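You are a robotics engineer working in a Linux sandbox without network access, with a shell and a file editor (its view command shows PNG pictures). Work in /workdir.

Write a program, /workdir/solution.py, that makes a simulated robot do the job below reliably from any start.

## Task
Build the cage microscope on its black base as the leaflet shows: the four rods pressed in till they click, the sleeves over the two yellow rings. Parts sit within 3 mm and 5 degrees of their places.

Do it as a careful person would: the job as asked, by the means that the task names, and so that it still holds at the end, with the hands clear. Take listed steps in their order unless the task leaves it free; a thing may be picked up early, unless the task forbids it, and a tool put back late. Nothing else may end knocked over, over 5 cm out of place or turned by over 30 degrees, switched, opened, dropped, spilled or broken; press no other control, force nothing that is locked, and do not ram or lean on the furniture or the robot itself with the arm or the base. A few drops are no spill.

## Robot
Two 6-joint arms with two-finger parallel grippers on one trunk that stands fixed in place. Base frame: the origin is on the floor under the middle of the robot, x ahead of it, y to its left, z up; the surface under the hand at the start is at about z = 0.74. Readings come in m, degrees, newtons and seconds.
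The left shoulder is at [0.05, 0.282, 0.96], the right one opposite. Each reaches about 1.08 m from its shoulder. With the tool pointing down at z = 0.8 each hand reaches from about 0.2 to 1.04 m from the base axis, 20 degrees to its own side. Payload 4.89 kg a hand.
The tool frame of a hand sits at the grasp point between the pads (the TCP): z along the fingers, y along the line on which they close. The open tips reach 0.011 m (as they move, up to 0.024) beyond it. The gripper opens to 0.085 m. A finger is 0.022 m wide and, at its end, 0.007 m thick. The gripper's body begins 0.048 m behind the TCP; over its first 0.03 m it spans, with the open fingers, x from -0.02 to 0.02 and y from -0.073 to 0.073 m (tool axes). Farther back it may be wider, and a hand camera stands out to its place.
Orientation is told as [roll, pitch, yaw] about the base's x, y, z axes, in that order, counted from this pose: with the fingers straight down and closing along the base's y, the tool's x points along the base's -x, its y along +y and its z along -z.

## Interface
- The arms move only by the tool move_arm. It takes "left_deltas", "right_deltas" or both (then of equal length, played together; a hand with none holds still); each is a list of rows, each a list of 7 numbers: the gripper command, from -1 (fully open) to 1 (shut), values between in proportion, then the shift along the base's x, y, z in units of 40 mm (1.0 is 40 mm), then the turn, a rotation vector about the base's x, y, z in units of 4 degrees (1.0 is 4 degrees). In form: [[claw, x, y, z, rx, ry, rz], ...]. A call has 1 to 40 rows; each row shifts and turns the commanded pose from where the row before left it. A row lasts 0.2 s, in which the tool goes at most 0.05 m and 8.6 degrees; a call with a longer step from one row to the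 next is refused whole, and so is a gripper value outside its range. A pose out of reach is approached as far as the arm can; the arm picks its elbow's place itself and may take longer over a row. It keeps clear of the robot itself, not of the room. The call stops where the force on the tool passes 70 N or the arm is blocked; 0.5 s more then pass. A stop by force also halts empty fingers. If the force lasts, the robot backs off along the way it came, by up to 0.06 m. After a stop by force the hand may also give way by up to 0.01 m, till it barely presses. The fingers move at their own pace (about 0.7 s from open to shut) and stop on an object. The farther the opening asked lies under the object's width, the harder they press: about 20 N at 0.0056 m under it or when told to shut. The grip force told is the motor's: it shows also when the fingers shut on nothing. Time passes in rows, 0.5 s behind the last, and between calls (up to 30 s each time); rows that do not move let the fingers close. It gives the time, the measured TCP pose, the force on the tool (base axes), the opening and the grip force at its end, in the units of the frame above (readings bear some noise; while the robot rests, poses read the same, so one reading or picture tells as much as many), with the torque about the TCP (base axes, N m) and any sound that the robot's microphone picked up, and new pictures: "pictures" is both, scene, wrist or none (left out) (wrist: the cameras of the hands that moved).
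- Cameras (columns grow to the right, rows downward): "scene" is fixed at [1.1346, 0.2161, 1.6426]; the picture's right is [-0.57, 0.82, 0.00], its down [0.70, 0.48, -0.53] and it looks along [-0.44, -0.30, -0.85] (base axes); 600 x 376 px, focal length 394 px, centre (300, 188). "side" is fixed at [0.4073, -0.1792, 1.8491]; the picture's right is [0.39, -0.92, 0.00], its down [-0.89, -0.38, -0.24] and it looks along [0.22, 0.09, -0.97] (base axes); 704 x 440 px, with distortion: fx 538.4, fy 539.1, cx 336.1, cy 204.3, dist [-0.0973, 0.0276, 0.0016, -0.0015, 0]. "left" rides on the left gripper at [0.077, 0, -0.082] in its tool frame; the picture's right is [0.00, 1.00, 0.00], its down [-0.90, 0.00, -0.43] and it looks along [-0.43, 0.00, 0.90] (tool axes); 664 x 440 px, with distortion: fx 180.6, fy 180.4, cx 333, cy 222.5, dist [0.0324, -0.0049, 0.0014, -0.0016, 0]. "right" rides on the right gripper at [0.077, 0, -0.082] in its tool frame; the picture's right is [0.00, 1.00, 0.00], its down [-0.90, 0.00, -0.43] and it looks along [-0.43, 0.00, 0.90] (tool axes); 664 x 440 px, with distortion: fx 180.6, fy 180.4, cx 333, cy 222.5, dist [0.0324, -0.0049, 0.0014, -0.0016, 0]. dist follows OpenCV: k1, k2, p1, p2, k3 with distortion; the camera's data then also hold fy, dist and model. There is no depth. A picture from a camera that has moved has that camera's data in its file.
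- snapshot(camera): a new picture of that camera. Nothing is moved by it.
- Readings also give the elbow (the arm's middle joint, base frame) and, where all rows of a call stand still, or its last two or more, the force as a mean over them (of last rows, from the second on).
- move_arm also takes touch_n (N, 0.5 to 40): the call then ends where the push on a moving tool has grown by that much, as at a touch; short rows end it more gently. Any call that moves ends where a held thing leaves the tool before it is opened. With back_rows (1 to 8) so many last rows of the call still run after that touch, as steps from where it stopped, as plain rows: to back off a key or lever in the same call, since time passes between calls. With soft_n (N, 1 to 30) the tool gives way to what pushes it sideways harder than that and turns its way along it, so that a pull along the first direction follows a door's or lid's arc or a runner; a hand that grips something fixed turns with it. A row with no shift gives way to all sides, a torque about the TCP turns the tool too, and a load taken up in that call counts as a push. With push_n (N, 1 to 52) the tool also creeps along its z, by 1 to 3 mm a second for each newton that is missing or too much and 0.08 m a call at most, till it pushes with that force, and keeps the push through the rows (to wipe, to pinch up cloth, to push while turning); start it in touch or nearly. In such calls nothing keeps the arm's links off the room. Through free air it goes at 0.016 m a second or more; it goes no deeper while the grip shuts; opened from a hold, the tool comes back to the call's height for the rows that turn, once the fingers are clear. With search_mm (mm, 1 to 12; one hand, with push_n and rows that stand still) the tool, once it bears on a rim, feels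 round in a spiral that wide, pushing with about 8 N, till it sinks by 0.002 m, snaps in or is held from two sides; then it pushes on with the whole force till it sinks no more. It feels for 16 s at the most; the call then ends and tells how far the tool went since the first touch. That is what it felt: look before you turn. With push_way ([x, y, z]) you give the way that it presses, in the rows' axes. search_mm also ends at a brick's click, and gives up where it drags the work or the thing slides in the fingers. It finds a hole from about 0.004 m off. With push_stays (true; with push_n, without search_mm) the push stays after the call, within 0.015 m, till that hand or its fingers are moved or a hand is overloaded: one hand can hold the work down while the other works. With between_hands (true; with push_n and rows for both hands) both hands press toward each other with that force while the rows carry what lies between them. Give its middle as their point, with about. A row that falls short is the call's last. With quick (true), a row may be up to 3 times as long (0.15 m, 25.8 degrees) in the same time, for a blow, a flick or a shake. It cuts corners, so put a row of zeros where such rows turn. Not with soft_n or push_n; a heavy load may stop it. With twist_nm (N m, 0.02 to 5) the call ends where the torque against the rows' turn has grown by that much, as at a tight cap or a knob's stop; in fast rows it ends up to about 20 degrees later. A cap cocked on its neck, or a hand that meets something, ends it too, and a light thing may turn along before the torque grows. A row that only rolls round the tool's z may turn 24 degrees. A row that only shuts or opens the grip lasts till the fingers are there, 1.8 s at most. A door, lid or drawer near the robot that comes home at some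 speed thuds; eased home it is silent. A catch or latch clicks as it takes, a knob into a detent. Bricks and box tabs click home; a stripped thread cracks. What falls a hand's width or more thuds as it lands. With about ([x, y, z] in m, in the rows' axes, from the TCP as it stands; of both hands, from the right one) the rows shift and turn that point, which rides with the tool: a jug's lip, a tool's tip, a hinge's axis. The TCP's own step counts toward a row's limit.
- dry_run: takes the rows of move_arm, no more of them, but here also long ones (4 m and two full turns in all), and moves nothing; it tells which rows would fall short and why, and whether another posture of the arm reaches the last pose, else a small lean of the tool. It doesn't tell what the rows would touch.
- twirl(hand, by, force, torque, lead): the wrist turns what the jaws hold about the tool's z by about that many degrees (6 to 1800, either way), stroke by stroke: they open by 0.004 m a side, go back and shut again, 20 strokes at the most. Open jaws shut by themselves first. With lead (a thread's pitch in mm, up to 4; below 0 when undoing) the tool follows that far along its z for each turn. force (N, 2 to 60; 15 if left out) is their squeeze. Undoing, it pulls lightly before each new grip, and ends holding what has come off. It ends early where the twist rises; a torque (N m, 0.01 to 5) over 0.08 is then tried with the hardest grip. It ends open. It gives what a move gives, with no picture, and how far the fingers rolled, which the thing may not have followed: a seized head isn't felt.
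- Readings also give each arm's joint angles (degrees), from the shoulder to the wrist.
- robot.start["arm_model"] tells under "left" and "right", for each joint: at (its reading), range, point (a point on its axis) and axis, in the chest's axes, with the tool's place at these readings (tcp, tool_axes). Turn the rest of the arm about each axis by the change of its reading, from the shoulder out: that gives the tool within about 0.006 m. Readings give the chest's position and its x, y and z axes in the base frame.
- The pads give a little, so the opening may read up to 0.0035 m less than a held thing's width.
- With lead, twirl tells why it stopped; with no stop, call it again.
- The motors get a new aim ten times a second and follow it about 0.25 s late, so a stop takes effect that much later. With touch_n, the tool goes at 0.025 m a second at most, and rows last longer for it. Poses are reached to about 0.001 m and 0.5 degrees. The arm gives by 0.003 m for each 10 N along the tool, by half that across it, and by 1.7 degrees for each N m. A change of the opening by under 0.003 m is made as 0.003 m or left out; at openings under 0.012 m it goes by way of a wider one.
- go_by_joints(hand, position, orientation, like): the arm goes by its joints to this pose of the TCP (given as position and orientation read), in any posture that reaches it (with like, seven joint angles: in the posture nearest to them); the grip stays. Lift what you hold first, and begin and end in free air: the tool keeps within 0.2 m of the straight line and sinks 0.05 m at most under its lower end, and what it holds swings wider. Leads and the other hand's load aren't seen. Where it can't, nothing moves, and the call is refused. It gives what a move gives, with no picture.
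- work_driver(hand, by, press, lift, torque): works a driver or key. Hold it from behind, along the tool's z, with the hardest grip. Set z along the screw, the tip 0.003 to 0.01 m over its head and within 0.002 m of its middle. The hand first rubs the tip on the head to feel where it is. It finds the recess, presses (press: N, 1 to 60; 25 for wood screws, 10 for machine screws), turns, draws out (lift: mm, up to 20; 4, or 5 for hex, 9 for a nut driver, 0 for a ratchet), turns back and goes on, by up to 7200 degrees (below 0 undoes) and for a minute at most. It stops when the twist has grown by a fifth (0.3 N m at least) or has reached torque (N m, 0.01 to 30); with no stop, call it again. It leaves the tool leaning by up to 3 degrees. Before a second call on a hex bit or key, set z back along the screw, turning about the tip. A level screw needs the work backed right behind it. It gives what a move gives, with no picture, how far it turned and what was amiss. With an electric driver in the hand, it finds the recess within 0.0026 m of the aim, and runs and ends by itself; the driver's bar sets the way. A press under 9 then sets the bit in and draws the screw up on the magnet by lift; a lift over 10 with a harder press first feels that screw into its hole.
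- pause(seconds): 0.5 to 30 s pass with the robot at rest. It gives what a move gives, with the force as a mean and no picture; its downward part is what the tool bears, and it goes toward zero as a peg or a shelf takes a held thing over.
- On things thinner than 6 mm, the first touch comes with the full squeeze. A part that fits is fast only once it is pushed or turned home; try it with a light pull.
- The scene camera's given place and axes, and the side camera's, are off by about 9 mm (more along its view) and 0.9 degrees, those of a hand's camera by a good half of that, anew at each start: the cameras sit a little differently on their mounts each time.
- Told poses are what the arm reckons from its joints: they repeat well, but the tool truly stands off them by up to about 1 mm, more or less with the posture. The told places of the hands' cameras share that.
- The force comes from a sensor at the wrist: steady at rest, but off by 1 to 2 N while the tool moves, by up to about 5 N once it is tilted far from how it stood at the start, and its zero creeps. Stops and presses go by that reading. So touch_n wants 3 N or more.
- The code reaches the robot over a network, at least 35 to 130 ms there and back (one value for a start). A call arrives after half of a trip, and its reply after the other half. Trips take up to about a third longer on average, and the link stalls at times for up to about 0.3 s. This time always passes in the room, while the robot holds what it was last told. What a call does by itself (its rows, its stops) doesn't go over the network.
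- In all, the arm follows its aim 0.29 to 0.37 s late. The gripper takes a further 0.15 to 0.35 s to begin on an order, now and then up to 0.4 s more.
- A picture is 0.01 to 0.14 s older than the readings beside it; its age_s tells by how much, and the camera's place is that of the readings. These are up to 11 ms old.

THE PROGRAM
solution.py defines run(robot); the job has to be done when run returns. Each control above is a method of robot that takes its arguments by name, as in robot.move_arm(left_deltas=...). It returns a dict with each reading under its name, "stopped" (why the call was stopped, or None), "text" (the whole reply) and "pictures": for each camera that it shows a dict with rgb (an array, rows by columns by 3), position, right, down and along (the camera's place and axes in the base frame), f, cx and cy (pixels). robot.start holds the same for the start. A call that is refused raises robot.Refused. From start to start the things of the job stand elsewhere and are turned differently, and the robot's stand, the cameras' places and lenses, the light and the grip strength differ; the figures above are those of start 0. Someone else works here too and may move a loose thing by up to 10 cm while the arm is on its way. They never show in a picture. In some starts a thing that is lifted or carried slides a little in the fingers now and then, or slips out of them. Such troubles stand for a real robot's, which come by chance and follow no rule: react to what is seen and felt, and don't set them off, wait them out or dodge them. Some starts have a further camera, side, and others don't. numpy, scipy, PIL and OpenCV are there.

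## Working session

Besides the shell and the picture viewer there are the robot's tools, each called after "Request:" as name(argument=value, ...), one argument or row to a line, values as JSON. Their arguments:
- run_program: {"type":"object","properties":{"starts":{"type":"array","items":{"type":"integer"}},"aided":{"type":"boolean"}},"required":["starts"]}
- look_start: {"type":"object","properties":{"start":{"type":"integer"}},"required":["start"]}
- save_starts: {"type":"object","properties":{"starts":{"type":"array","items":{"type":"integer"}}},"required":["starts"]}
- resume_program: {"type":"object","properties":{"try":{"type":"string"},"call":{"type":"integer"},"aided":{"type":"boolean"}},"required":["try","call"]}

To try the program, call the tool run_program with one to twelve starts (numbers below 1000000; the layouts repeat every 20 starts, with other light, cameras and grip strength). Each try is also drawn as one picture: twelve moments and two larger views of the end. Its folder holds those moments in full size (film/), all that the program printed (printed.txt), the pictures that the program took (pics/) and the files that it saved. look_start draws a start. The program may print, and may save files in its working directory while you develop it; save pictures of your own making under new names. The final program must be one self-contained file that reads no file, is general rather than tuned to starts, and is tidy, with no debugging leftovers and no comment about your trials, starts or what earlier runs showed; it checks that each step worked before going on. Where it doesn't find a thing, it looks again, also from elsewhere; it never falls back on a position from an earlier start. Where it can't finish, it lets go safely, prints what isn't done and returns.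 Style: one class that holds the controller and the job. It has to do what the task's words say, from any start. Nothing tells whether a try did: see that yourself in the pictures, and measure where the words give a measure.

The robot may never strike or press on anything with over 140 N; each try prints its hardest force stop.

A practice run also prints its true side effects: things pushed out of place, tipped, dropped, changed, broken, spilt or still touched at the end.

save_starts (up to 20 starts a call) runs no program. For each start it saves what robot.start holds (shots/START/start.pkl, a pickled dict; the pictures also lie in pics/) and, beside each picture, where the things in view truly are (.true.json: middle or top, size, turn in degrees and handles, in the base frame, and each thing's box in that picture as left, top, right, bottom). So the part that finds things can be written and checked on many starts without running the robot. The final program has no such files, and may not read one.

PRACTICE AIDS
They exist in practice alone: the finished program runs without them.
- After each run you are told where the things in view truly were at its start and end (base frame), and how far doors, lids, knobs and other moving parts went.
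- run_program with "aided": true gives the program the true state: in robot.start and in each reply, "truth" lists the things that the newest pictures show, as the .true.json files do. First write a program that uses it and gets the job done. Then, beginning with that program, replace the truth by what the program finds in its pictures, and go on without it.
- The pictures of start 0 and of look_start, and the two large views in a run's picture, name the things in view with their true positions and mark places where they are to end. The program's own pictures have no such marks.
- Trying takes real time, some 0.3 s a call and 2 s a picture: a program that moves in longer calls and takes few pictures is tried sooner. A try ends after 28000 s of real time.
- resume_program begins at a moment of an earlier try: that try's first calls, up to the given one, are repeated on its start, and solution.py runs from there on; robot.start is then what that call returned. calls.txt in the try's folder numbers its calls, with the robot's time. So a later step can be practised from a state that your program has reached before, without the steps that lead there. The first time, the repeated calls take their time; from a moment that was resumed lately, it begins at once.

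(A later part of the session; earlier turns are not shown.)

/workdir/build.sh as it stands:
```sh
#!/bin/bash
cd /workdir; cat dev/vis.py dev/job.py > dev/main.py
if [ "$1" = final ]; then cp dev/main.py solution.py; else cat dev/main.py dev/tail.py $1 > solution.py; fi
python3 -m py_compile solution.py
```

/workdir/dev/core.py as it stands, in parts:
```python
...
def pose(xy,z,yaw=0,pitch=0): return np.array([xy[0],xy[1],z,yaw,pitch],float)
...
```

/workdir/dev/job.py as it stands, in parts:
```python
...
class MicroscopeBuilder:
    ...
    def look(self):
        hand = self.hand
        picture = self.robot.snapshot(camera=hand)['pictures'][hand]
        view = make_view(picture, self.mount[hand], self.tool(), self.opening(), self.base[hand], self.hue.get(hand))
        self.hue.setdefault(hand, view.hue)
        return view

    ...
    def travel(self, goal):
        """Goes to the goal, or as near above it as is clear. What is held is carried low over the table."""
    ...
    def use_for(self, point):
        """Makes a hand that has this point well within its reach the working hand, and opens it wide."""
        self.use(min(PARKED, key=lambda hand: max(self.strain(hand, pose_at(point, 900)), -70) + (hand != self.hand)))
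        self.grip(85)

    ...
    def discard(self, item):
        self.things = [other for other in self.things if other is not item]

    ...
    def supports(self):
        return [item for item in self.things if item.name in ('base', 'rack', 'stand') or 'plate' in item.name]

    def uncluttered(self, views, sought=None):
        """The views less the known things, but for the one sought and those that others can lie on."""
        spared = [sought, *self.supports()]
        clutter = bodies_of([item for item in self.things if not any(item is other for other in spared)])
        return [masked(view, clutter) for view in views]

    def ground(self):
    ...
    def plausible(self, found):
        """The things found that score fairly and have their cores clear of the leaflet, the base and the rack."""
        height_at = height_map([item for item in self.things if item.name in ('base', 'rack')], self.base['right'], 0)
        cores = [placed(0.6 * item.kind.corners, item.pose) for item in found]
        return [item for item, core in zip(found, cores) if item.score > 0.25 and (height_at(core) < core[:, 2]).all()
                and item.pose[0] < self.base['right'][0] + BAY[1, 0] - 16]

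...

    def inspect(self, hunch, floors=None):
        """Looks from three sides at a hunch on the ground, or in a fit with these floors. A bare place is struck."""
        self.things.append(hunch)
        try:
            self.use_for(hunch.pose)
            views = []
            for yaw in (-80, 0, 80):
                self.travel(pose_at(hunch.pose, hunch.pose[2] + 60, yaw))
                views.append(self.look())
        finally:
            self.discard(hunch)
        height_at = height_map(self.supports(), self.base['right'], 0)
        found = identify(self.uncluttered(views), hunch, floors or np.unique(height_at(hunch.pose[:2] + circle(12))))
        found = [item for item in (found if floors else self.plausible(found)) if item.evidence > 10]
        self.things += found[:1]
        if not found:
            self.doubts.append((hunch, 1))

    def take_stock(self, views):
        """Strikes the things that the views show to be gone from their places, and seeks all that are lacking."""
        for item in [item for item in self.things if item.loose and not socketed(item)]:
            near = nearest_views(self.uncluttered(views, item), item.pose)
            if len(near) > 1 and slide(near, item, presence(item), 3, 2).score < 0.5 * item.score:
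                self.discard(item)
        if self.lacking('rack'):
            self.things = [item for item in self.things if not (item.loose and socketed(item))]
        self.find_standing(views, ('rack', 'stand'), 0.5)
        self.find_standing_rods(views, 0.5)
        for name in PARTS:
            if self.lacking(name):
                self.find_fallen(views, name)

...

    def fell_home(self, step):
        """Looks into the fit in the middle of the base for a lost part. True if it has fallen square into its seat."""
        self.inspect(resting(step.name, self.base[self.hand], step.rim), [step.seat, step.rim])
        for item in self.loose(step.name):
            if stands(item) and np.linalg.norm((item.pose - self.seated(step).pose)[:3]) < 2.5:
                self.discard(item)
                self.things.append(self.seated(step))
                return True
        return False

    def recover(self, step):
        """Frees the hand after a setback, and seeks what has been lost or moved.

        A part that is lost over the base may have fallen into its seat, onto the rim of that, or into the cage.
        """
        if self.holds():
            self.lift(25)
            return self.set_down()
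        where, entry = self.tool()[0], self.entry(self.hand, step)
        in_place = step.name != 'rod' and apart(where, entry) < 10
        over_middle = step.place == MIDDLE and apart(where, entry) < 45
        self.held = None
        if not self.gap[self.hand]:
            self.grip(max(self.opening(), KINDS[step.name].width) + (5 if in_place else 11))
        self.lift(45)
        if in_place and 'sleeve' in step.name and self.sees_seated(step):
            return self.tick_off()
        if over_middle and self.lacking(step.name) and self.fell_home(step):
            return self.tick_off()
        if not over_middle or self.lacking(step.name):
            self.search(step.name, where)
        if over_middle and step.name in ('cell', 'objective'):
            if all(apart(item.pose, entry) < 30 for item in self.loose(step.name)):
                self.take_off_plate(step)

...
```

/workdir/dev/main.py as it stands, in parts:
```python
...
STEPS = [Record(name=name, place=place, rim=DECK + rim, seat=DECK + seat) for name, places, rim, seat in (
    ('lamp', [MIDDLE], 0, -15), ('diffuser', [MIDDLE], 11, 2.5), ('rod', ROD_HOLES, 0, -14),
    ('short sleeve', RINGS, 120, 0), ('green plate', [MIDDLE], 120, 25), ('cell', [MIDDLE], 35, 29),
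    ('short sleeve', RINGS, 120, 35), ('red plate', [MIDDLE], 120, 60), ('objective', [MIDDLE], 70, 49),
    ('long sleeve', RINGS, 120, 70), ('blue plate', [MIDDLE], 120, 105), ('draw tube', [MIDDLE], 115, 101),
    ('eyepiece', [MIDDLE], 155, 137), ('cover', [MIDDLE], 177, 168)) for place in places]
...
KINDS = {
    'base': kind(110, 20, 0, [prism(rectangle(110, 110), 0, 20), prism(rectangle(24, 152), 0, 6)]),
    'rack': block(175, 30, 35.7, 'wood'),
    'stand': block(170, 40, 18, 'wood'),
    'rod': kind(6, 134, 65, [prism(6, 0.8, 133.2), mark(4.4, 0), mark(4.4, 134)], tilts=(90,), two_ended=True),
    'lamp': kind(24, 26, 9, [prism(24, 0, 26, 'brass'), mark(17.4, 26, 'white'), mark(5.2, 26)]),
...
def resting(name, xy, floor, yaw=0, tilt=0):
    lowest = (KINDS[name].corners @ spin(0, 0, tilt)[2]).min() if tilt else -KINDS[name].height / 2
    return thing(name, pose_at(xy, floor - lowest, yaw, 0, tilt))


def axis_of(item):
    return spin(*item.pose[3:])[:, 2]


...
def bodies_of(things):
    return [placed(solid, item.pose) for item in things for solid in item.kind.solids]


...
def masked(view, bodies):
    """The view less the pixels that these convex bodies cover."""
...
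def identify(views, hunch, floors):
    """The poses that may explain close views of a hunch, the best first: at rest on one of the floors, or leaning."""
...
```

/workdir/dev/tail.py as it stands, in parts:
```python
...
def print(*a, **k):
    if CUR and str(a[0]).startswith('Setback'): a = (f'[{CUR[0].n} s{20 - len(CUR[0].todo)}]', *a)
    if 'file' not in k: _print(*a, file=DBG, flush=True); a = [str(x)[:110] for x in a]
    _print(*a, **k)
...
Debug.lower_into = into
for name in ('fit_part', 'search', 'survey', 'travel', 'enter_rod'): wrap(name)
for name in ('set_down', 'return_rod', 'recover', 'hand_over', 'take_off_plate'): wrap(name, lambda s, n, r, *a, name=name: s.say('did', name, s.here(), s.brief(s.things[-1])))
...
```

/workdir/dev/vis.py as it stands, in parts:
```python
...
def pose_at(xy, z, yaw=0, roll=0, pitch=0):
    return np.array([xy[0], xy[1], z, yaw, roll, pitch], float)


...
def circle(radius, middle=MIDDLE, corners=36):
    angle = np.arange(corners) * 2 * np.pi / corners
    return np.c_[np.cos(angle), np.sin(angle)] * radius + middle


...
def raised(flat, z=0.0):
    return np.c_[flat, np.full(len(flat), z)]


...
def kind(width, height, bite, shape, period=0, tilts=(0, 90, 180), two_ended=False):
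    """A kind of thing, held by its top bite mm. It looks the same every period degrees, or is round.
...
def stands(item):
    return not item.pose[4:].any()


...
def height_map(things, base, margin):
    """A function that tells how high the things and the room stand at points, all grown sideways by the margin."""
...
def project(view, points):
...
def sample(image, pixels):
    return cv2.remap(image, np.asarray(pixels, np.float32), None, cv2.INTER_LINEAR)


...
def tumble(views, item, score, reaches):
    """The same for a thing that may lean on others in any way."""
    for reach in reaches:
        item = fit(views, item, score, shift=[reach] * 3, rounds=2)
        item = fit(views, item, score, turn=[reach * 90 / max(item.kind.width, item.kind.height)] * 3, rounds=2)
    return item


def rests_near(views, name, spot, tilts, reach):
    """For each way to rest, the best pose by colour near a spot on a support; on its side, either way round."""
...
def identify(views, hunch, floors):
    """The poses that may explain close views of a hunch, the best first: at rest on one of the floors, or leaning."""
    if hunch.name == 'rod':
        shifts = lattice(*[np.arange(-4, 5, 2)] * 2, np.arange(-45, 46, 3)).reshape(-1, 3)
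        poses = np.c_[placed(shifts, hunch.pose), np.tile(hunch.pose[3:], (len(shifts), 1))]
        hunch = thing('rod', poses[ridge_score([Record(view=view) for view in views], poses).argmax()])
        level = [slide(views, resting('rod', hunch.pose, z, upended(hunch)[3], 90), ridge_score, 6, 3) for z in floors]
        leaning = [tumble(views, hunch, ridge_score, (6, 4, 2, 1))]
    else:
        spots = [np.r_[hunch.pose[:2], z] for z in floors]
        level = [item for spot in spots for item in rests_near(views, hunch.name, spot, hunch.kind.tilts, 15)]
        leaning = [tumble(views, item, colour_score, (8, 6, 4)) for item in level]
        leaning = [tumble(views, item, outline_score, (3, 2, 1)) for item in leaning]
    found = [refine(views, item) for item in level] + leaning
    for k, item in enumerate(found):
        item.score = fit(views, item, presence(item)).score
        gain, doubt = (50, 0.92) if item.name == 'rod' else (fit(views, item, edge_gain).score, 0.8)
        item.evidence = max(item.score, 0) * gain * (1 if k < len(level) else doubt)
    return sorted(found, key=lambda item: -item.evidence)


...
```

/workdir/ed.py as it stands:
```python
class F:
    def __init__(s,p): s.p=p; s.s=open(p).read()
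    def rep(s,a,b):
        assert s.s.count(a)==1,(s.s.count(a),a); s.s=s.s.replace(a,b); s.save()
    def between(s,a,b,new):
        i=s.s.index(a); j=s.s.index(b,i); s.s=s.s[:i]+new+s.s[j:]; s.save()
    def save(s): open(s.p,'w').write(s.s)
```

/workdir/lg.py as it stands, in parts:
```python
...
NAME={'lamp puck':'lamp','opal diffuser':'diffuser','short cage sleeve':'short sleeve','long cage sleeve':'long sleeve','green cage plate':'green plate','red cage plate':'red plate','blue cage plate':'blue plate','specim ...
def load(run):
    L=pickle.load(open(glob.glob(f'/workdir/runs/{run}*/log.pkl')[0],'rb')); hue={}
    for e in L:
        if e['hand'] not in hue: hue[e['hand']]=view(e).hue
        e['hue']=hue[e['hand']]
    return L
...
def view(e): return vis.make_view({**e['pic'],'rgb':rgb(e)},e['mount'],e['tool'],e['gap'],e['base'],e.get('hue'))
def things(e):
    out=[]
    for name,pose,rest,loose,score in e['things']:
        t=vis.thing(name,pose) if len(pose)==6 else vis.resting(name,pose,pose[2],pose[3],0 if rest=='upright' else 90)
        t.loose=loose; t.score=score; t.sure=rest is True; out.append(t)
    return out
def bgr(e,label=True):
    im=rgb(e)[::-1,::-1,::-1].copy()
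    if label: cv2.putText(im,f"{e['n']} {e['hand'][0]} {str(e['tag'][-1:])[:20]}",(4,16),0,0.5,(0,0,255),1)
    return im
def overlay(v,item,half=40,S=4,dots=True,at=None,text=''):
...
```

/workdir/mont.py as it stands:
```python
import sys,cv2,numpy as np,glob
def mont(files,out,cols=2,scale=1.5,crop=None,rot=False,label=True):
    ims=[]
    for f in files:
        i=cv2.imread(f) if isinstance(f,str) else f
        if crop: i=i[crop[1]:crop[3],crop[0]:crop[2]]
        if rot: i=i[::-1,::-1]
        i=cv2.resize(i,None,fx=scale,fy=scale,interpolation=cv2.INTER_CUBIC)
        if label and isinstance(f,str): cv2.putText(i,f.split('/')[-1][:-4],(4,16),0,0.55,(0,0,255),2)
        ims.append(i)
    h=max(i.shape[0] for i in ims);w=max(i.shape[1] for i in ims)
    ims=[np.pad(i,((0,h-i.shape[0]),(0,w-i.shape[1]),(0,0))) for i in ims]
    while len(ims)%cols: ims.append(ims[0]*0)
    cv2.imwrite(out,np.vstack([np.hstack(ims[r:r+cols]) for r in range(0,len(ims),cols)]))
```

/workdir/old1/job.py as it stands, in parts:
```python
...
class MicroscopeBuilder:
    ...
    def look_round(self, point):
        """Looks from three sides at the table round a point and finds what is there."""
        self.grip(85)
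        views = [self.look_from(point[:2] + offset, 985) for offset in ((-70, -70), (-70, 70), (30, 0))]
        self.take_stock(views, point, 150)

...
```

```bash
cd /workdir && for s in 121 122 123 126; do echo == $s; grep -E "Setback|HOME|inspect|take_off|NOT|Stopped" runs/037_start$s/dbg.txt | grep -v "DROP" | awk '!/decoy/ || /s1.00/' | sed -E 's/inspect [a-z ]+\[[^]]*\] s1.00 e0/fit/; s/array//g; s/ +/ /g' | cut -c1-170 | head -48; done
```

```text
== 121
[68 t157 r] fit -> lamp [ 666.4 -170. 766.2 287.8 25.2 44.8] s0.53 e49
[68 t157 r] HOME lamp False [(([-0.4, -0.3, 7. ]), 49)]
[116 t268 r] fit -> diffuser [ 665.6 -169.5 768. 0. 0. 0. ] s0.94 e88
[116 t268 r] HOME diffuser True [(([-0.4, -0.3, 0. ]), 0)]
[265 t596 r] fit -> green plate [ 665.7 -169.6 808.2 -0.1 5.4 -6.7] s0.94 e19
[265 t596 r] HOME green plate False [(([-0.4, -0.3, 18. ]), 6)]
[272 s8] Setback: stopped in row 3 (right hand): the held thing left the tool; the commanded pose is now the measured one.
[281 t640 r] fit -> green plate [ 665. -169.4 790. 0. 0. 0. ] s0.91 e24
[281 t640 r] HOME green plate True [(([-0.4, -0.3, 0. ]), 0)]
[318 s11] Setback: the fingers missed the short sleeve.
[333 t751 l] inspect short sleeve [601.9 284.8 752.5 0. 0. 0. ] s0.89 e0 -> short sleeve [601.7 285.2 752.5 0. 0. 0. ] s0.90 e66
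[369 t836 r] fit -> red plate [ 665.5 -169.6 825. 0. 0. 0. ] s0.80 e32
[369 t836 r] HOME red plate True [(([-0.4, -0.3, 0. ]), 0)]
[389 t890 r] fit -> decoy
[389 t890 r] HOME objective False [(([-3.4, -4.3, 12.5]), 44)]
[552 t1437 r] inspect objective [753.3 -45.2 762.8 70.7 0. 79. ] s0.35 e0 -> objective [757.3 -45.5 753.2 60.8 -10.9 77.5] s0.64 e24
[552 t1437 r] did take_off_plate [753.3 -45.2 822.8 80. 0. 0. ] objective [757.3 -45.5 753.2 60.8 -10.9 77.5] s0.64 e24
[661 t1666 r] fit -> blue plate [ 665.5 -170. 870. -0.2 0. 0. ] s0.90 e83
[661 t1666 r] HOME blue plate True [(([-0.4, -0.3, 0. ]), 0)]
[680 t1705 r] fit -> decoy
[680 t1705 r] HOME draw tube False [(([-1267.4, -276.3, -873. ]), 90)]
Stopped: no draw tube is to be seen. Not done: draw tube, eyepiece, cover
== 122
[67 t157 r] fit -> lamp [ 614.4 -170.7 763.6 167.8 18.7 122.5] s0.38 e16
[67 t157 r] HOME lamp False [(([ 0.5, -0.2, 7. ]), 52)]
[92 t214 r] inspect lamp [702.2 34.1 752. 87.8 0. 90. ] s0.73 e0 -> lamp [702.5 34.5 752. 268.5 0. 90. ] s0.66 e33
[140 t331 r] fit -> diffuser [ 619.4 -167.3 772.8 204.6 0.8 150.4] s0.89 e58
[140 t331 r] HOME diffuser False [(([5.5, 1.8, 4. ]), 28)]
[162 s1] Setback: the fingers missed the diffuser.
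[177 t425 l] inspect diffuser [696.4 -85.4 745.5 0. 0. 0. ] s0.67 e0 -> diffuser [696.5 -84.5 744.7 0. 0. 180. ] s0.85 e97
[282 s4] Setback: stopped in row 12 (left hand): the held thing left the tool; the commanded pose is now the measured one.
[297 t689 l] inspect rod [572.6 -94.8 759.2 -93.4 4.6 76.7] s0.92 e0 -> rod [572.6 -93.2 759.3 -93.5 6.9 76. ] s0.94 e43
[318 s4] Setback: stopped in row 18 (left hand): the held thing left the tool; the commanded pose is now the measured one.
[333 t760 l] inspect rod [595.6 -2.6 754.5 166.9 -0.7 90.8] s0.86 e0 -> rod [597. -2.8 753. 166.9 0. 90. ] s0.89 e45
[461 t1043 r] fit -> green plate [ 614.1 -169.9 790. 0.2 0. 0. ] s0.85 e17
[461 t1043 r] HOME green plate True [(([ 0.5, -0.2, 0. ]), 0)]
[480 t1088 r] fit -> cell [ 615.1 -169.7 796.5 0. 0. 0. ] s0.67 e16
[480 t1088 r] HOME cell True [(([ 0.5, -0.2, -0.5]), 0)]
[513 s11] Setback: the short sleeve sticks above its seat.
[556 t1274 r] fit -> red plate [ 613.3 -172.1 885. 0.2 0. 0. ] s0.87 e107
[556 t1274 r] HOME red plate False [(([-0.5, -2.2, 60. ]), 0)]
[591 t1347 r] fit -> objective [ 616.8 -174.5 837.6 17.6 4. -1.1] s0.95 e39
[591 t1347 r] HOME objective False [(([ 1.5, -2.2, 12.5]), 14)]
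[665 t1591 r] inspect objective [577.5 -12.4 766.5 0. 0. 0. ] s0.34 e0 -> objective [574.4 -19.9 756.5 18.9 2.2 0. ] s0.57 e70
[665 t1591 r] did take_off_plate [577.5 -12.4 826.5 80. 0. 0. ] objective [574.4 -19.9 756.5 18.9 2.2 0. ] s0.57 e70
[761 t1793 r] fit -> blue plate [ 613.8 -169.4 870. -0.3 0. 0. ] s0.86 e54
[761 t1793 r] HOME blue plate True [(([ 0.5, -0.2, 0. ]), 0)]
[780 t1833 r] fit -> draw tube [ 613.5 -169.6 888. 0. 0. 0. ] s0.91 e73
[780 t1833 r] HOME draw tube True [(([-0.5, -0.2, 0. ]), 0)]
[799 t1877 r] fit -> eyepiece [ 614.5 -169.3 917. 0. 0. 0. ] s0.74 e21
[799 t1877 r] HOME eyepiece True [(([ 0.5, -0.2, 0. ]), 0)]
[819 t1933 r] fit -> decoy
[819 t1933 r] HOME cover False [(([ 0.5, -0.2, 0. ]), 0)]
Stopped: no cover is to be seen. Not done: cover
== 123
[55 s0] Setback: the fingers missed the lamp.
[70 t154 r] inspect lamp [ 706.7 -293.9 753. 0. 0. 0. ] s0.81 e0 -> lamp [ 706.1 -293.7 753. 0. 0. 0. ] s0.63 e65
[89 t192 r] fit -> lamp [ 629. -133.5 772. 330.7 0. 90. ] s0.49 e36
[89 t192 r] HOME lamp False [(([ 17.3, -14.6, 14. ]), 90)]
[137 t300 r] fit -> diffuser [ 614.1 -118.2 772. 75. -3.7 15.5] s0.94 e72
[137 t300 r] HOME diffuser False [(([1.3, 0.4, 4. ]), 17)]
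[305 t649 l] fit -> green plate [ 618.1 -119.1 885. 0. 0. 0. ] s0.90 e145
[305 t649 l] HOME green plate False [(([ 1.1, -0.5, 95. ]), 0)]
[341 t730 r] fit -> cell [ 613.4 -118.9 796.5 0. 0. 0. ] s0.69 e23
[341 t730 r] HOME cell True [(([ 0.3, -0.6, -0.5]), 0)]
[393 t859 l] fit -> red plate [ 615.3 -119.6 825. -0.2 0. 0. ] s0.67 e24
[393 t859 l] HOME red plate True [(([-0.9, -0.5, 0. ]), 0)]
[412 t901 l] fit -> objective [ 616.5 -118.8 825.5 0. 0. 0. ] s0.85 e72
[412 t901 l] HOME objective True [(([ 0.1, -0.5, -0.5]), 0)]
[465 t1016 l] fit -> blue plate [ 615.3 -119.6 870. -0. 0. 0. ] s0.85 e70
[465 t1016 l] HOME blue plate True [(([-0.9, -0.5, 0. ]), 0)]
[485 t1064 r] fit -> draw tube [ 613.5 -119. 888. 0. 0. 0. ] s0.92 e88
[485 t1064 r] HOME draw tube True [(([ 0.3, -0.6, 0. ]), 0)]
[504 t1111 r] fit -> eyepiece [ 614. -119.9 917. 0. 0. 0. ] s0.71 e32
[504 t1111 r] HOME eyepiece True [(([ 1.3, -1.6, 0. ]), 0)]
[523 t1159 r] fit -> decoy
[523 t1159 r] HOME cover False [(([-536.7, -122.6, -916. ]), 95)]
Stopped: no cover is to be seen. Not done: cover
== 126
[68 t157 r] fit -> lamp [ 764.6 -169.7 766. 187.8 7.4 49.6] s0.58 e67
[68 t157 r] HOME lamp False [(([-1. , 0.4, 7. ]), 48)]
[114 t255 r] fit -> diffuser [ 767.6 -149.8 771.8 8.3 -23.2 5.7] s0.94 e87
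[114 t255 r] HOME diffuser False [(([ 3. , 20.4, 3. ]), 25)]
[272 t592 r] NOT seated short sleeve
[274 t594 r] NOT seated short sleeve
[276 t597 r] NOT seated short sleeve
[289 t626 r] inspect short sleeve [ 809.1 -327.8 747. 118.2 0. 90. ] s0.81 e0 -> short sleeve [ 808.3 -328. 747. 298.3 0. 90. ] s0.82 e76
[350 t757 r] fit -> green plate [ 764.6 -170.2 790. 0. 0. 0. ] s0.83 e23
[350 t757 r] HOME green plate True [(([0. , 0.4, 0. ]), 0)]
[369 t802 r] fit -> cell [ 765.3 -170.6 796.5 0. 0. 0. ] s0.70 e26
[369 t802 r] HOME cell True [(([ 0. , 0.4, -0.5]), 0)]
[448 t1000 r] fit -> red plate [ 762.6 -169.9 885. 0.4 0. 0. ] s0.90 e201
[448 t1000 r] HOME red plate False [(([-2. , 0.4, 60. ]), 0)]
[557 t1228 r] fit -> draw tube [ 764.7 -170.4 888. 0. 0. 0. ] s0.89 e99
[557 t1228 r] HOME draw tube True [(([0. , 0.4, 0. ]), 0)]
[576 t1275 r] fit -> eyepiece [ 765.4 -170.6 917. 0. 0. 0. ] s0.76 e37
[576 t1275 r] HOME eyepiece True [(([ 0. , -0.6, 0. ]), 0)]
```

```bash
cd /workdir && export OMP_NUM_THREADS=1 OPENBLAS_NUM_THREADS=1; grep -E "^\[(1[0-6][0-9]) " runs/037_start126/dbg.txt | cut -c1-200 | head -24; cat > q27.py <<'E'
from lg import *
L=load('037_start126')
E=[e for e in L if 112<=e['n']<=160 and e['step']==1]
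for e in E: print(e['n'],e['tag'][-1],[(t['centre'],t['tilt']) for t in e['truth'] if 'diff' in t['name']])
mont([bgr(e) for e in E[-4:]],'/workdir/v/a.png',2,1)
E
python3 q27.py
```

```text
[102 t231 r] picked  diffuser [ 745.7 -525.7  745.5    0.     0.     0. ] [0. 0. 0.] [ 0.  -0.  25.5] 30.4
[106 s1] Setback: DROP diffuser off [-0.3  1.7].
[114 t255 r] inspect diffuser [ 765.  -170.4  776.5    0.     0.     0. ] s1.00 e0 -> diffuser [ 767.6 -149.8  771.8    8.3  -23.2    5.7] s0.94 e87
[114 t255 r] HOME diffuser False [(array([ 3. , 20.4,  3. ]), 25)]
[114 t255 r] did recover [ 765.  -170.4  836.5   80.     0.     0. ] diffuser [ 767.6 -149.8  771.8    8.3  -23.2    5.7] s0.94 e87
[121 t273 r] picked  diffuser [ 767.2 -149.9  771.8   -9.6  -23.9   -0. ] [ -9.6 -23.9   0. ] [ 0.   0.  28.9] 30.4
[125 t280 r]   in after 0 [-0.  0.] [ 0.   0.  28.9]
[126 t283 r]   down True 3.5 [-0.1 -0.3  1.3]
[139 t304 r] drew rod [683.5 129.9 813.    0.    0.    1. ] [ 0.1  0.  93.6]
[146 t321 r]   in after 0 [0.3 0.3] [ 0.1  0.  93.6]
[147 t324 r]   down False 2.1 [-0.6  0.2  4.2]
[149 t328 r] heard: snap
[162 t352 r] drew rod [728.6 129.7 813.    0.    0.    1. ] [ 0.4 -0.  93. ]
[169 t369 r]   in after 0 [-0.   0.2] [ 0.4  0.  93. ]
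112 inspect [([0.768, -0.15, 0.771], 25)]
114 inspect [([0.768, -0.15, 0.771], 25)]
117 pick [([0.768, -0.15, 0.771], 25)]
129 fit_part [([0.765, -0.17, 0.768], 0)]
```

View /workdir/v/a.png

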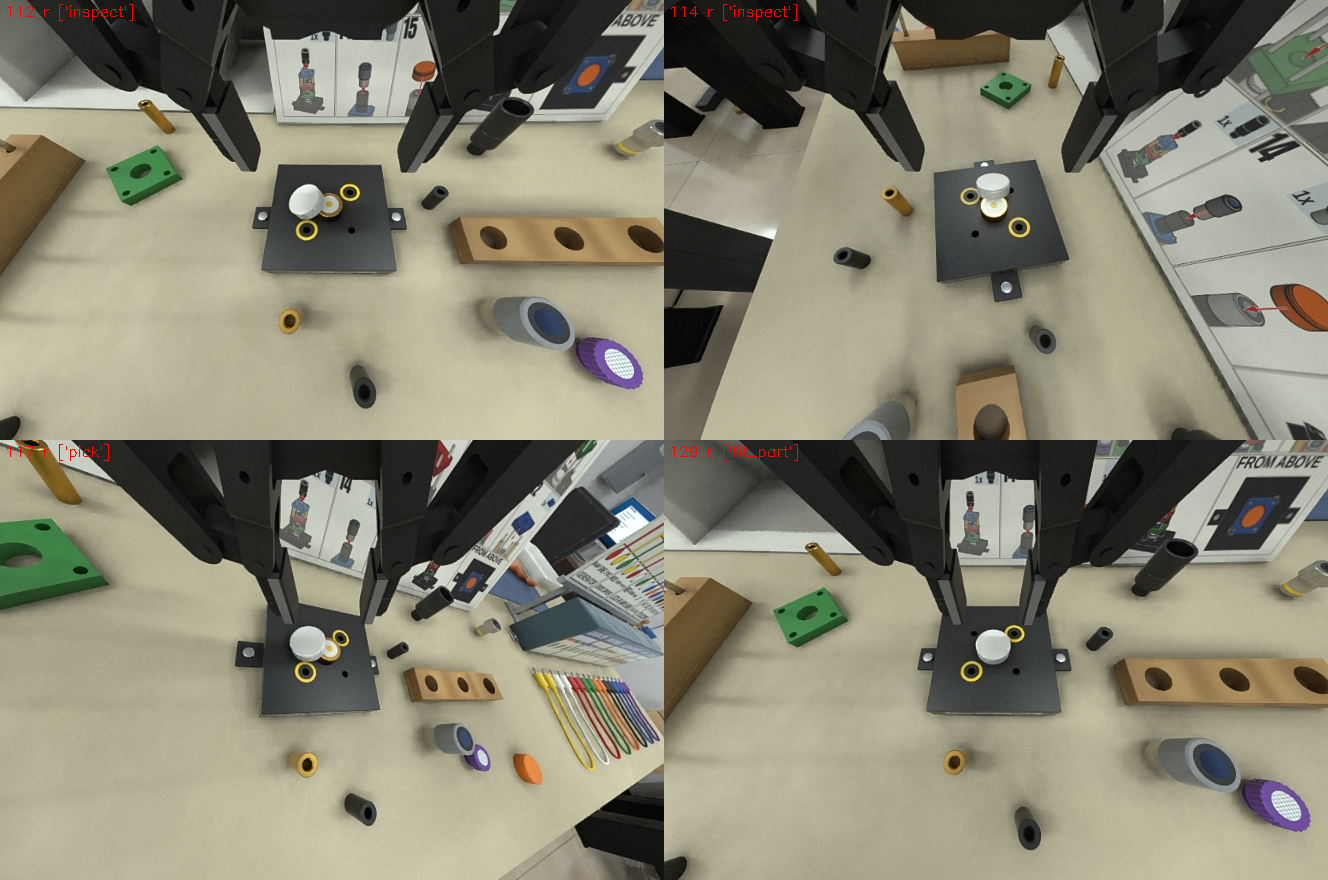

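```bash
cd /workdir && export OMP_NUM_THREADS=1 OPENBLAS_NUM_THREADS=1; cat > q28.py <<'E'
from lg import *
for run,key in (('037_start126','diff'),('037_start123','cell')):
    L=load(run); last=None
    for e in L:
        T=[(t['centre'],t['tilt']) for t in e['truth'] or [] if key in t['name']]
        if T and T!=last: print(run,e['n'],e['step'],e['tag'][-1],T); last=T
E
python3 q28.py;  grep -E "^\[(2[6-9][0-9]|3[0-5][0-9]) " runs/037_start126/dbg.txt | cut -c1-180 | head -24
```

```text
[266 t584 r] picked  short sleeve [ 638.1 -192.7  752.5    0.     0.     0. ] [0. 0. 0.] [ 0.2  0.  34.2] 13.5
[269 t589 r] heard: thud
[270 s7] Setback: DROP short sleeve off [ 0.8 -2.4].
[272 t592 r] NOT seated short sleeve
[274 t594 r] NOT seated short sleeve
[276 t597 r] NOT seated short sleeve
[289 t626 r] inspect short sleeve [ 809.1 -327.8  747.   118.2    0.    90. ] s0.81 e0 -> short sleeve [ 808.3 -328.   747.   298.3    0.    90. ] s0.82 e76
[289 t626 r] stock {}
[289 t626 r] did recover [ 809.1 -327.8  817.    80.     0.     0. ] short sleeve [ 808.3 -328.   747.   298.3    0.    90. ] s0.82 e76
[296 t643 r] picked  short sleeve [ 808.2 -328.1  747.   -61.9    0.   -90. ] [-61.9   0.    0. ] [-15.1   0.   18.5] 13.5
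[301 t655 r] did set_down [ 632.4 -220.4  829.4    0.     0.     0. ] short sleeve [ 635.  -220.4  747.     0.     0.   -90. ] s0.70 e0
[308 t666 r] picked  short sleeve [ 634.8 -220.2  747.     0.3    0.   -90. ] [  0.3   0.  -35. ] [-7.9  0.  30.4] 13.5
[313 t682 r] did set_down [ 635.1 -192.7  826.9   60.     0.    55. ] short sleeve [ 625.  -210.4  752.5   60.     0.     0. ] s0.70 e0
[320 t696 r] picked  short sleeve [ 624.7 -211.1  752.5    0.     0.     0. ] [0. 0. 0.] [-0.3  0.  34.4] 14.0
[326 t709 r]   in after 2 [-0.1  0.1] [-0.3  0.  34.4]
[328 t718 r]   down False 0.6 [ 0.4 -0.4  0.3]
[338 t735 r] picked  green plate [815.8  34.4 745.   40.9   0.    0. ] [40.9  0.   0. ] [ 0.   0.  22.7] 54.1
[342 s8] Setback: DROP green plate off [ 0.2 -0.8].
[350 t757 r] inspect green plate [ 765.  -170.4  885.     0.     0.     0. ] s1.00 e0 -> green plate [ 764.6 -170.2  790.     0.     0.     0. ] s0.83 e23
[350 t757 r] HOME green plate True [(array([0. , 0.4, 0. ]), 0)]
[350 t757 r] did recover [ 765.  -170.4  945.    80.     0.     0. ] green plate [ 765.  -170.4  790.    -0.1    0.     0. ] s1.00 e0
[357 t777 r] picked  cell [ 653.3 -363.7  747.5    0.     0.     0. ] [0. 0. 0.] [-0.2  0.  34.6] 26.8Traceback (most recent call last):
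  File "/workdir/q28.py", line 6, in <module>
    if T and T!=last: print(run,e['n'],e['step'],e['tag'][-1],T); last=T
                                                 ~~~~~~~~^^^^
IndexError: list index out of range
```

```bash
cd /workdir && export OMP_NUM_THREADS=1 OPENBLAS_NUM_THREADS=1; sed -i "s/e\['tag'\]\[-1\]/e['tag'][-1:]/" q28.py; python3 q28.py
```

```text
037_start126 3 0 [] [([0.746, -0.526, 0.745], 0)]
037_start126 110 1 ['inspect'] [([0.768, -0.15, 0.771], 25)]
037_start126 129 1 ['fit_part'] [([0.765, -0.17, 0.768], 0)]
037_start126 272 7 ['recover'] [([0.735, -0.176, 0.775], 90)]
037_start126 346 8 ['inspect'] [([0.649, -1.209, 0.015], 90)]
037_start126 348 8 ['inspect'] [([0.65, -1.21, 0.015], 90)]
037_start123 3 0 [] [([0.706, -0.431, 0.747], 0)]
037_start123 337 9 ['inspect'] [([0.614, -0.12, 0.796], 0)]
037_start123 389 12 ['inspect'] [([0.612, -0.12, 0.8], 24)]
```

```bash
cd /workdir && export OMP_NUM_THREADS=1 OPENBLAS_NUM_THREADS=1; cat > q29.py <<'E'
from lg import *
import sys
from multiprocessing import Pool
def cases():
    for d in sorted(glob.glob('runs/03[7-9]_*/log.pkl')):
        run=d.split('/')[1]; L=load(run)
        I=[e for e in L if e['tag'][-2:]==['recover','inspect']]
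        for k in range(0,len(I),3): yield run,I[k:k+3]
def do(c):
    run,E=c; e=E[0]; st=vis.STEPS[e['step']]; b=e['base']; out=[]
    T=[(np.array(t['centre'])*1e3-[b[0],b[1],st.seat+vis.KINDS[st.name].height/2],t['tilt']) for t in e['truth'] if NAME.get(t['name'])==st.name]
    for above in (st.seat+vis.KINDS[st.name].height,):
        cl=[x for x in vis.bodies_of([t for t in things(e) if t.name not in (st.name,'base','rack','stand') and 'plate' not in t.name]) if x[:,2].max()>above]
        V=[vis.masked(view(e),cl) for e in E]
        f=vis.identify(V,vis.resting(st.name,b,st.rim),[st.seat,st.rim]); t=f[0]
        seat=vis.resting(st.name,b,st.seat)
        out.append(f"{(t.pose-seat.pose)[:3]} tilt {np.degrees(np.arccos(vis.axis_of(t)[2])):.0f} s{t.score:.2f} e{t.evidence:.0f} next {f[1].evidence:.0f}")
    return f"{run[-3:]} {e['n']} {st.name:12s} {T[0][0] if T else ''} {T[0][1] if T else ''} | "+' | '.join(out)
with Pool(2) as p:
    for r in p.imap(do,list(cases())): print(r,flush=True)
E
time python3 q29.py
```

```text
121 64 lamp         [-0.4 -0.3  7. ] 49 | [ 1.  -0.3  8.2] tilt 50 s0.53 e49 next 46
121 112 diffuser     [-0.4 -0.3  0. ] 0 | [0.2 0.2 0. ] tilt 0 s0.94 e109 next 93
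121 261 green plate  [-0.4 -0.3 18. ] 6 | [ 0.3  0.1 18.1] tilt 10 s0.95 e29 next 4
121 277 green plate  [-0.4 -0.3  0. ] 0 | [-0.3  0.3  0. ] tilt 0 s0.93 e49 next 40
121 365 red plate    [-0.4 -0.3  0. ] 0 | [ 0.1 -0.   0. ] tilt 0 s0.87 e60 next 52
121 385 objective    [-3.4 -4.3 12.5] 44 | [-10.6 -13.3  11.9] tilt 4 s0.52 e19 next 18
121 657 blue plate   [-0.4 -0.3  0. ] 0 | [ 0.1 -0.2  0. ] tilt nan s0.83 e102 next 85
121 676 draw tube    [-1267.4  -276.3  -873. ] 90 | [-11.5 -15.7 -12.1] tilt 90 s0.10 e2 next 1
122 63 lamp         [ 0.5 -0.2  7. ] 52 | [-2.8  5.5 -0.6] tilt 151 s0.47 e12 next 12
122 136 diffuser     [5.5 1.8 4. ] 28 | [4.7 2.3 4.3] tilt 154 s0.91 e60 next 60
122 457 green plate  [ 0.5 -0.2  0. ] 0 | [-0.2  0.   0. ] tilt nan s0.88 e34 next 28
122 476 cell         [ 0.5 -0.2 -0.5] 0 | [0.3 0.1 0. ] tilt 0 s0.61 e37 next 34
122 552 red plate    [-0.5 -2.2 60. ] 0 | [-1.2 -2.3 60. ] tilt 0 s0.89 e121 next 99
122 587 objective    [ 1.5 -2.2 12.5] 14 | [ 1.9 -5.7 11.9] tilt 2 s0.78 e45 next 42
122 757 blue plate   [ 0.5 -0.2  0. ] 0 | [-0.7  0.3  0. ] tilt 0 s0.77 e71 next 60
122 776 draw tube    [-0.5 -0.2  0. ] 0 | [-0.7  0.2  0. ] tilt 0 s0.49 e60 next 45
122 795 eyepiece     [ 0.5 -0.2  0. ] 0 | [0.1 0.5 0. ] tilt 0 s0.76 e48 next 39
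122 815 cover        [ 0.5 -0.2  0. ] 0 | [0.5 0.5 0. ] tilt 0 s0.53 e17 next 14
123 85 lamp         [ 17.3 -14.6  14. ] 90 | [ 15.3 -14.1  14. ] tilt 90 s0.49 e36 next 33
123 133 diffuser     [1.3 0.4 4. ] 17 | [0.3 1.3 4.2] tilt 18 s0.94 e95 next 95
123 301 green plate  [ 1.1 -0.5 95. ] 0 | [ 2.3  0.2 95. ] tilt 0 s0.92 e150 next 121
123 337 cell         [ 0.3 -0.6 -0.5] 0 | [-0.3  0.5  0. ] tilt 0 s0.65 e48 next 40
123 389 red plate    [-0.9 -0.5  0. ] 0 | [-0.5 -0.   0. ] tilt 0 s0.79 e51 next 44
123 408 objective    [ 0.1 -0.5 -0.5] 0 | [0.7 0.7 0. ] tilt 0 s0.74 e105 next 86
123 461 blue plate   [-0.9 -0.5  0. ] 0 | [-0.4 -0.1  0. ] tilt 0 s0.80 e86 next 71
123 481 draw tube    [ 0.3 -0.6  0. ] 0 | [-0.2  0.5  0. ] tilt 0 s0.51 e81 next 64
123 500 eyepiece     [ 1.3 -1.6  0. ] 0 | [ 0.2 -0.4  0. ] tilt 0 s0.77 e72 next 59
123 519 cover        [-536.7 -122.6 -916. ] 95 | [-12.2 -30.2   4.4] tilt 18 s0.01 e0 next -0
126 64 lamp         [-1.   0.4  7. ] 48 | [-0.3  0.7  8. ] tilt 50 s0.58 e67 next 56
126 110 diffuser     [ 3.  20.4  3. ] 25 | [ 2.5 20.6  3.8] tilt 24 s0.91 e91 next 91
126 346 green plate  [0.  0.4 0. ] 0 | [-0.3 -0.   0. ] tilt 0 s0.85 e48 next 42
126 365 cell         [ 0.   0.4 -0.5] 0 | [ 0.2 -0.2  0. ] tilt 0 s0.67 e52 next 45
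126 444 red plate    [-2.   0.4 60. ] 0 | [-2.4  0.5 60. ] tilt 0 s0.91 e208 next 168
126 553 draw tube    [0.  0.4 0. ] 0 | [-0.2  0.   0. ] tilt 0 s0.53 e86 next 71
126 572 eyepiece     [ 0.  -0.6  0. ] 0 | [ 0.4 -0.2  0. ] tilt 0 s0.79 e74 next 61/workdir/q29.py:17: RuntimeWarning: invalid value encountered in arccos
  out.append(f"{(t.pose-seat.pose)[:3]} tilt {np.degrees(np.arccos(vis.axis_of(t)[2])):.0f} s{t.score:.2f} e{t.evidence:.0f} next {f[1].evidence:.0f}")
/workdir/q29.py:17: RuntimeWarning: invalid value encountered in arccos
  out.append(f"{(t.pose-seat.pose)[:3]} tilt {np.degrees(np.arccos(vis.axis_of(t)[2])):.0f} s{t.score:.2f} e{t.evidence:.0f} next {f[1].evidence:.0f}")

real	1m43.330s
user	3m22.286s
sys	0m0.684s
```

```bash
cd /workdir && export OMP_NUM_THREADS=1 OPENBLAS_NUM_THREADS=1; cat > q30.py <<'E'
from lg import *
ims=[]
for run,n in (('037_start122',815),('037_start121',385),('037_start122',63)):
    L=load(run); E=[e for e in L if n<=e['n']<=n+4]; e=E[0]; st=vis.STEPS[e['step']]; b=e['base']
    ims+=[overlay(view(e),vis.resting(st.name,b,st.seat),45,4,dots=st.name=='cover',text=f"{e['n']} z{e['tool'][0][2]:.0f}") for e in E]
mont(ims,'/workdir/v/a.png',3,1)
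E
python3 q30.py
```

```text
(no output)
```

View /workdir/v/a.png

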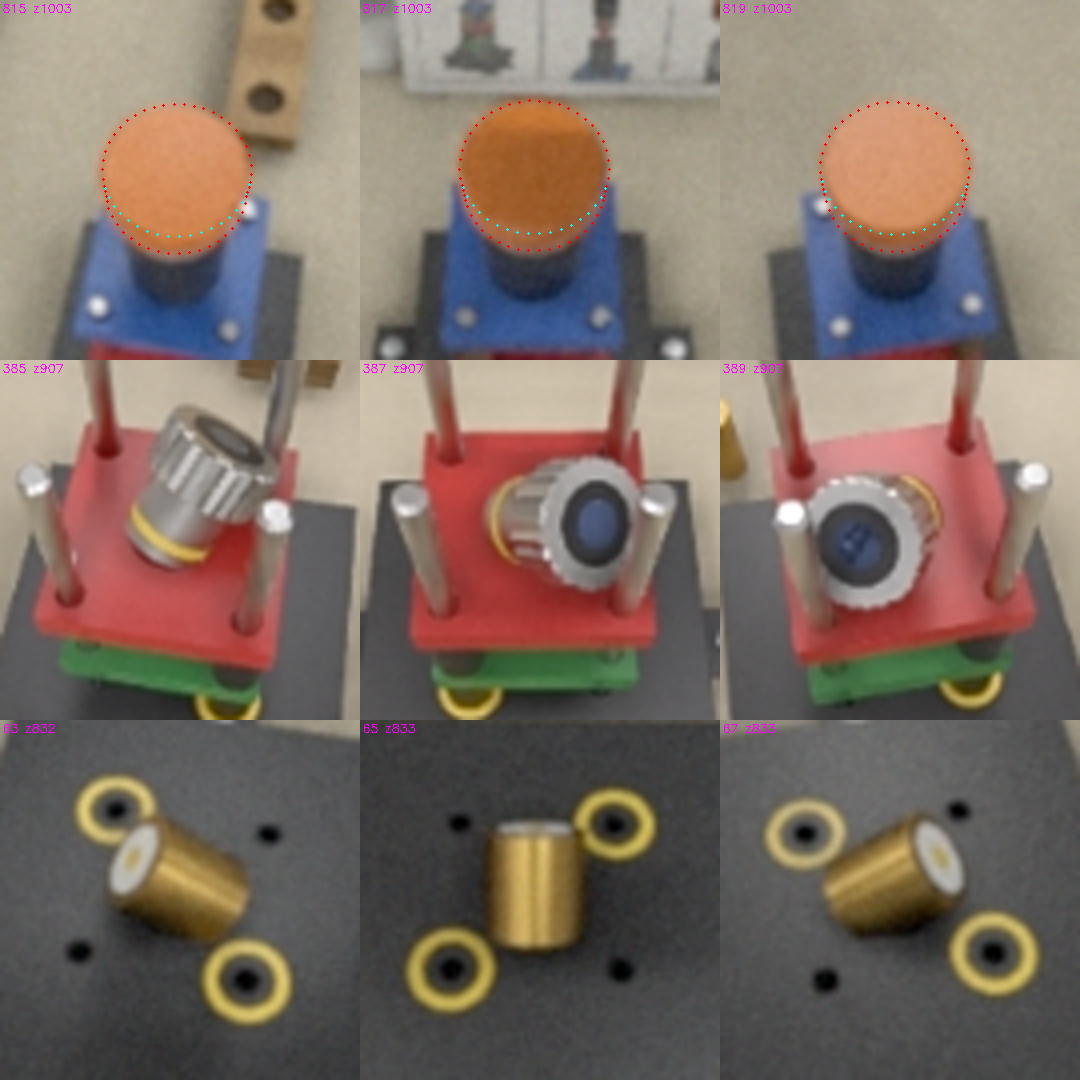

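```bash
cd /workdir && export OMP_NUM_THREADS=1 OPENBLAS_NUM_THREADS=1; python3 - <<'E'
from ed import F
v=F('dev/vis.py')
v.rep('''        leaning = [tumble(views, item, colour_score, (8, 6, 4)) for item in level]
''','''        cocked = [item for spot in spots for item in rests_near(views, hunch.name, spot, [45], 15)]
        leaning = [tumble(views, item, colour_score, (8, 6, 4)) for item in level + cocked]
''')
j=F('dev/job.py')
j.rep('''    def uncluttered(self, views, sought=None):
        """The views less the known things, but for the one sought and those that others can lie on."""
        spared = [sought, *self.supports()]
        clutter = bodies_of([item for item in self.things if not any(item is other for other in spared)])
        return [masked(view, clutter) for view in views]
''','''    def uncluttered(self, views, sought=None, above=0):
        """The views less the known things over some height, but for the one sought and those that others can lie on."""
        spared = [sought, *self.supports()]
        clutter = bodies_of([item for item in self.things if not any(item is other for other in spared)])
        return [masked(view, [body for body in clutter if body[:, 2].max() > above]) for view in views]
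''')
j.between('''    def inspect(self, hunch, floors=None):''','''    def take_stock(self, views):''','''    def look_round(self, hunch):
        """Close views of a hunch from three sides."""
        self.things.append(hunch)
        try:
            self.use_for(hunch.pose)
            views = []
            for yaw in (-80, 0, 80):
                self.travel(pose_at(hunch.pose, hunch.pose[2] + 60, yaw))
                views.append(self.look())
            return views
        finally:
            self.discard(hunch)

    def inspect(self, hunch):
        """Takes up what close views show at a hunch. A place that shows nothing is not looked at again."""
        views = self.uncluttered(self.look_round(hunch))
        floors = np.unique(height_map(self.supports(), self.base['right'], 0)(hunch.pose[:2] + circle(12)).round())
        found = [item for item in self.plausible(identify(views, hunch, floors)) if item.evidence > 10]
        self.things += found[:1]
        if not found:
            self.doubts.append((hunch, 1))

''')
j.between('''    def fell_home(self, step):''','''    def recover(self, step):''','''    def fell_home(self, step):
        """Looks at the fit in the middle of the base for a lost part. True if it has fallen square into its seat."""
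        hunch = resting(step.name, self.base[self.hand], step.rim)
        views = self.uncluttered(self.look_round(hunch), above=step.seat + hunch.kind.height)
        found, seated = identify(views, hunch, [step.seat, step.rim])[0], self.seated(step)
        if found.evidence < 8:
            return False
        home = stands(found) and np.linalg.norm((found.pose - seated.pose)[:3]) < 2.5
        self.things.append(seated if home else found)
        return home

''')
t=F('dev/tail.py')
t.rep("for name in ('fit_part', 'search',","for name in ('fit_part', 'fell_home', 'search',")
E
cat > q31.py <<'E'
from lg import *
np.set_printoptions(precision=2)
L=load('037_start122')
for e in L:
    if 815<=e['n']<=819:
        v=view(e); b=e['base']; p=vis.project(v,vis.raised(vis.circle(13,b[:2],8),939)); print(vis.sample(v.tint,[p])[0].mean(0))
E
python3 q31.py; cat q16.py | head -40
```

```text
[-0.11  0.44 -0.43]
[-0.45  0.61 -0.72]
[ 0.02  0.38 -0.34]
from lg import *
R=pickle.load(open('q15.pkl','rb'))
rows={'T':[], 'F':[], 'M':[]}
for r in R:
    f=[x for x in r['found'] if x[2]>5]
    near=[t for t in r['truth'] if t[0]==r['name'] and np.linalg.norm(t[1]-r['hunch'][:3])<30]
    if not f:
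        if near: rows['M'].append((r['name'],r['run'],r['n'],near[0][1],near[0][2]))
        continue
    p,s,e,es,ln=f[0]
    d=min([np.linalg.norm(t[1]-p[:3]) for t in r['truth'] if t[0]==r['name']],default=999)
    other=min(r['truth'],key=lambda t:np.linalg.norm(t[1]-p[:3]))
    rows['T' if d<6 else 'F'].append((r['name'],round(e),round(s,2),round(es,2),round(ln),r['run'][4:],r['n'],round(d,1),(p[:3]-r['base'][:3]).round(),other[0] if np.linalg.norm(other[1]-p[:3])<25 else '-'))
print({k:len(v) for k,v in rows.items()})
seen=set()
for k in 'TF':
    print(k)
    for r in sorted(rows[k],key=lambda r:(r[0],r[1])):
        key=(k,r[0],r[5],tuple((r[8]/8).round()))
        if key in seen or (k=='T' and r[1]>45): continue
        seen.add(key); print('  ',*r)
print('M')
for r in rows['M']:
    key=(r[0],r[1],tuple(r[3]//8))
    if key not in seen: seen.add(key); print('  ',*r)
```

```bash
cd /workdir && export OMP_NUM_THREADS=1 OPENBLAS_NUM_THREADS=1; sed -i "s/==\['recover','inspect'\]/ in (['recover','inspect'],['recover','fell_home'])/; s/np.arccos(vis.axis_of(t)\[2\])/np.arccos(np.clip(vis.axis_of(t)[2],-1,1))/" q29.py; time python3 q29.py | awk '{ if ($0 !~ /\] 0 \| .* tilt 0 /) print }'; cat q15.py
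```

```text
121 64 lamp         [-0.4 -0.3  7. ] 49 | [ 0.  -0.6  7.8] tilt 48 s0.60 e61 next 60
121 261 green plate  [-0.4 -0.3 18. ] 6 | [ 0.3  0.1 18.1] tilt 10 s0.95 e29 next 29
121 385 objective    [-3.4 -4.3 12.5] 44 | [-3.  -3.9 12.9] tilt 43 s0.72 e47 next 37
121 676 draw tube    [-1267.4  -276.3  -873. ] 90 | [-11.5 -15.7 -12.1] tilt 90 s0.10 e2 next 1
122 63 lamp         [ 0.5 -0.2  7. ] 52 | [0.4 1.1 6.9] tilt 51 s0.48 e32 next 12
122 136 diffuser     [5.5 1.8 4. ] 28 | [4.7 2.3 4.3] tilt 154 s0.91 e60 next 60
122 587 objective    [ 1.5 -2.2 12.5] 14 | [ 1.9 -5.7 11.9] tilt 2 s0.78 e45 next 42
123 85 lamp         [ 17.3 -14.6  14. ] 90 | [ 16.5 -15.3  12.5] tilt 84 s0.53 e37 next 36
123 133 diffuser     [1.3 0.4 4. ] 17 | [0.3 1.3 4.2] tilt 18 s0.94 e95 next 95
123 519 cover        [-536.7 -122.6 -916. ] 95 | [-12.2 -30.2   4.4] tilt 18 s0.01 e0 next 0
126 64 lamp         [-1.   0.4  7. ] 48 | [-0.9  0.7  7.1] tilt 46 s0.68 e76 next 68
126 110 diffuser     [ 3.  20.4  3. ] 25 | [ 2.5 20.6  3.8] tilt 24 s0.91 e91 next 91
from lg import *
from vis import *
from multiprocessing import Pool
cv2.setNumThreads(1)
C=[(r,t) for r,v in pickle.load(open('insp.pkl','rb')).items() for t in v]
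def one(k):
    run,es=C[k]; T=things(es[-1]); hunch=T.pop()
    sup=[t for t in T if t.name in('base','rack','stand') or 'plate' in t.name]
    vs=[masked(view(e),bodies_of([t for t in T if not any(t is s for s in sup)])) for e in es]
    base=es[-1].get('memo',{}).get('base',{}).get('right',es[-1]['base'])
    floors=np.unique(height_map(sup,base,0)(hunch.pose[:2]+circle(12)).round())
    solid=height_map([s for s in sup if s.name in('base','rack')],base,0)
    def room(it): core=placed(0.6*it.kind.corners,it.pose); return (solid(core)<core[:,2]).all()
    found=[it for it in identify(vs,hunch,floors) if it.score>0.25 and room(it)]
    truth=[(NAME.get(t['name'],t['name']),np.array(t['centre'])*1e3,t.get('tilt')) for e in es for t in e['truth'] if 'centre' in t]
    out=[(f.pose,f.score,f.evidence,fit(vs,f,edge_score).score,sum(contour(v,f).coloured.sum() for v in vs)) for f in found]
    return dict(run=run,n=es[-1]['n'],name=hunch.name,hunch=hunch.pose,found=out,truth=truth,base=base)
with Pool(2) as p: R=p.map(one,range(len(C)),chunksize=4)
pickle.dump(R,open('q15.pkl','wb'))
real	3m1.703s
user	5m58.708s
sys	0m0.660s
```

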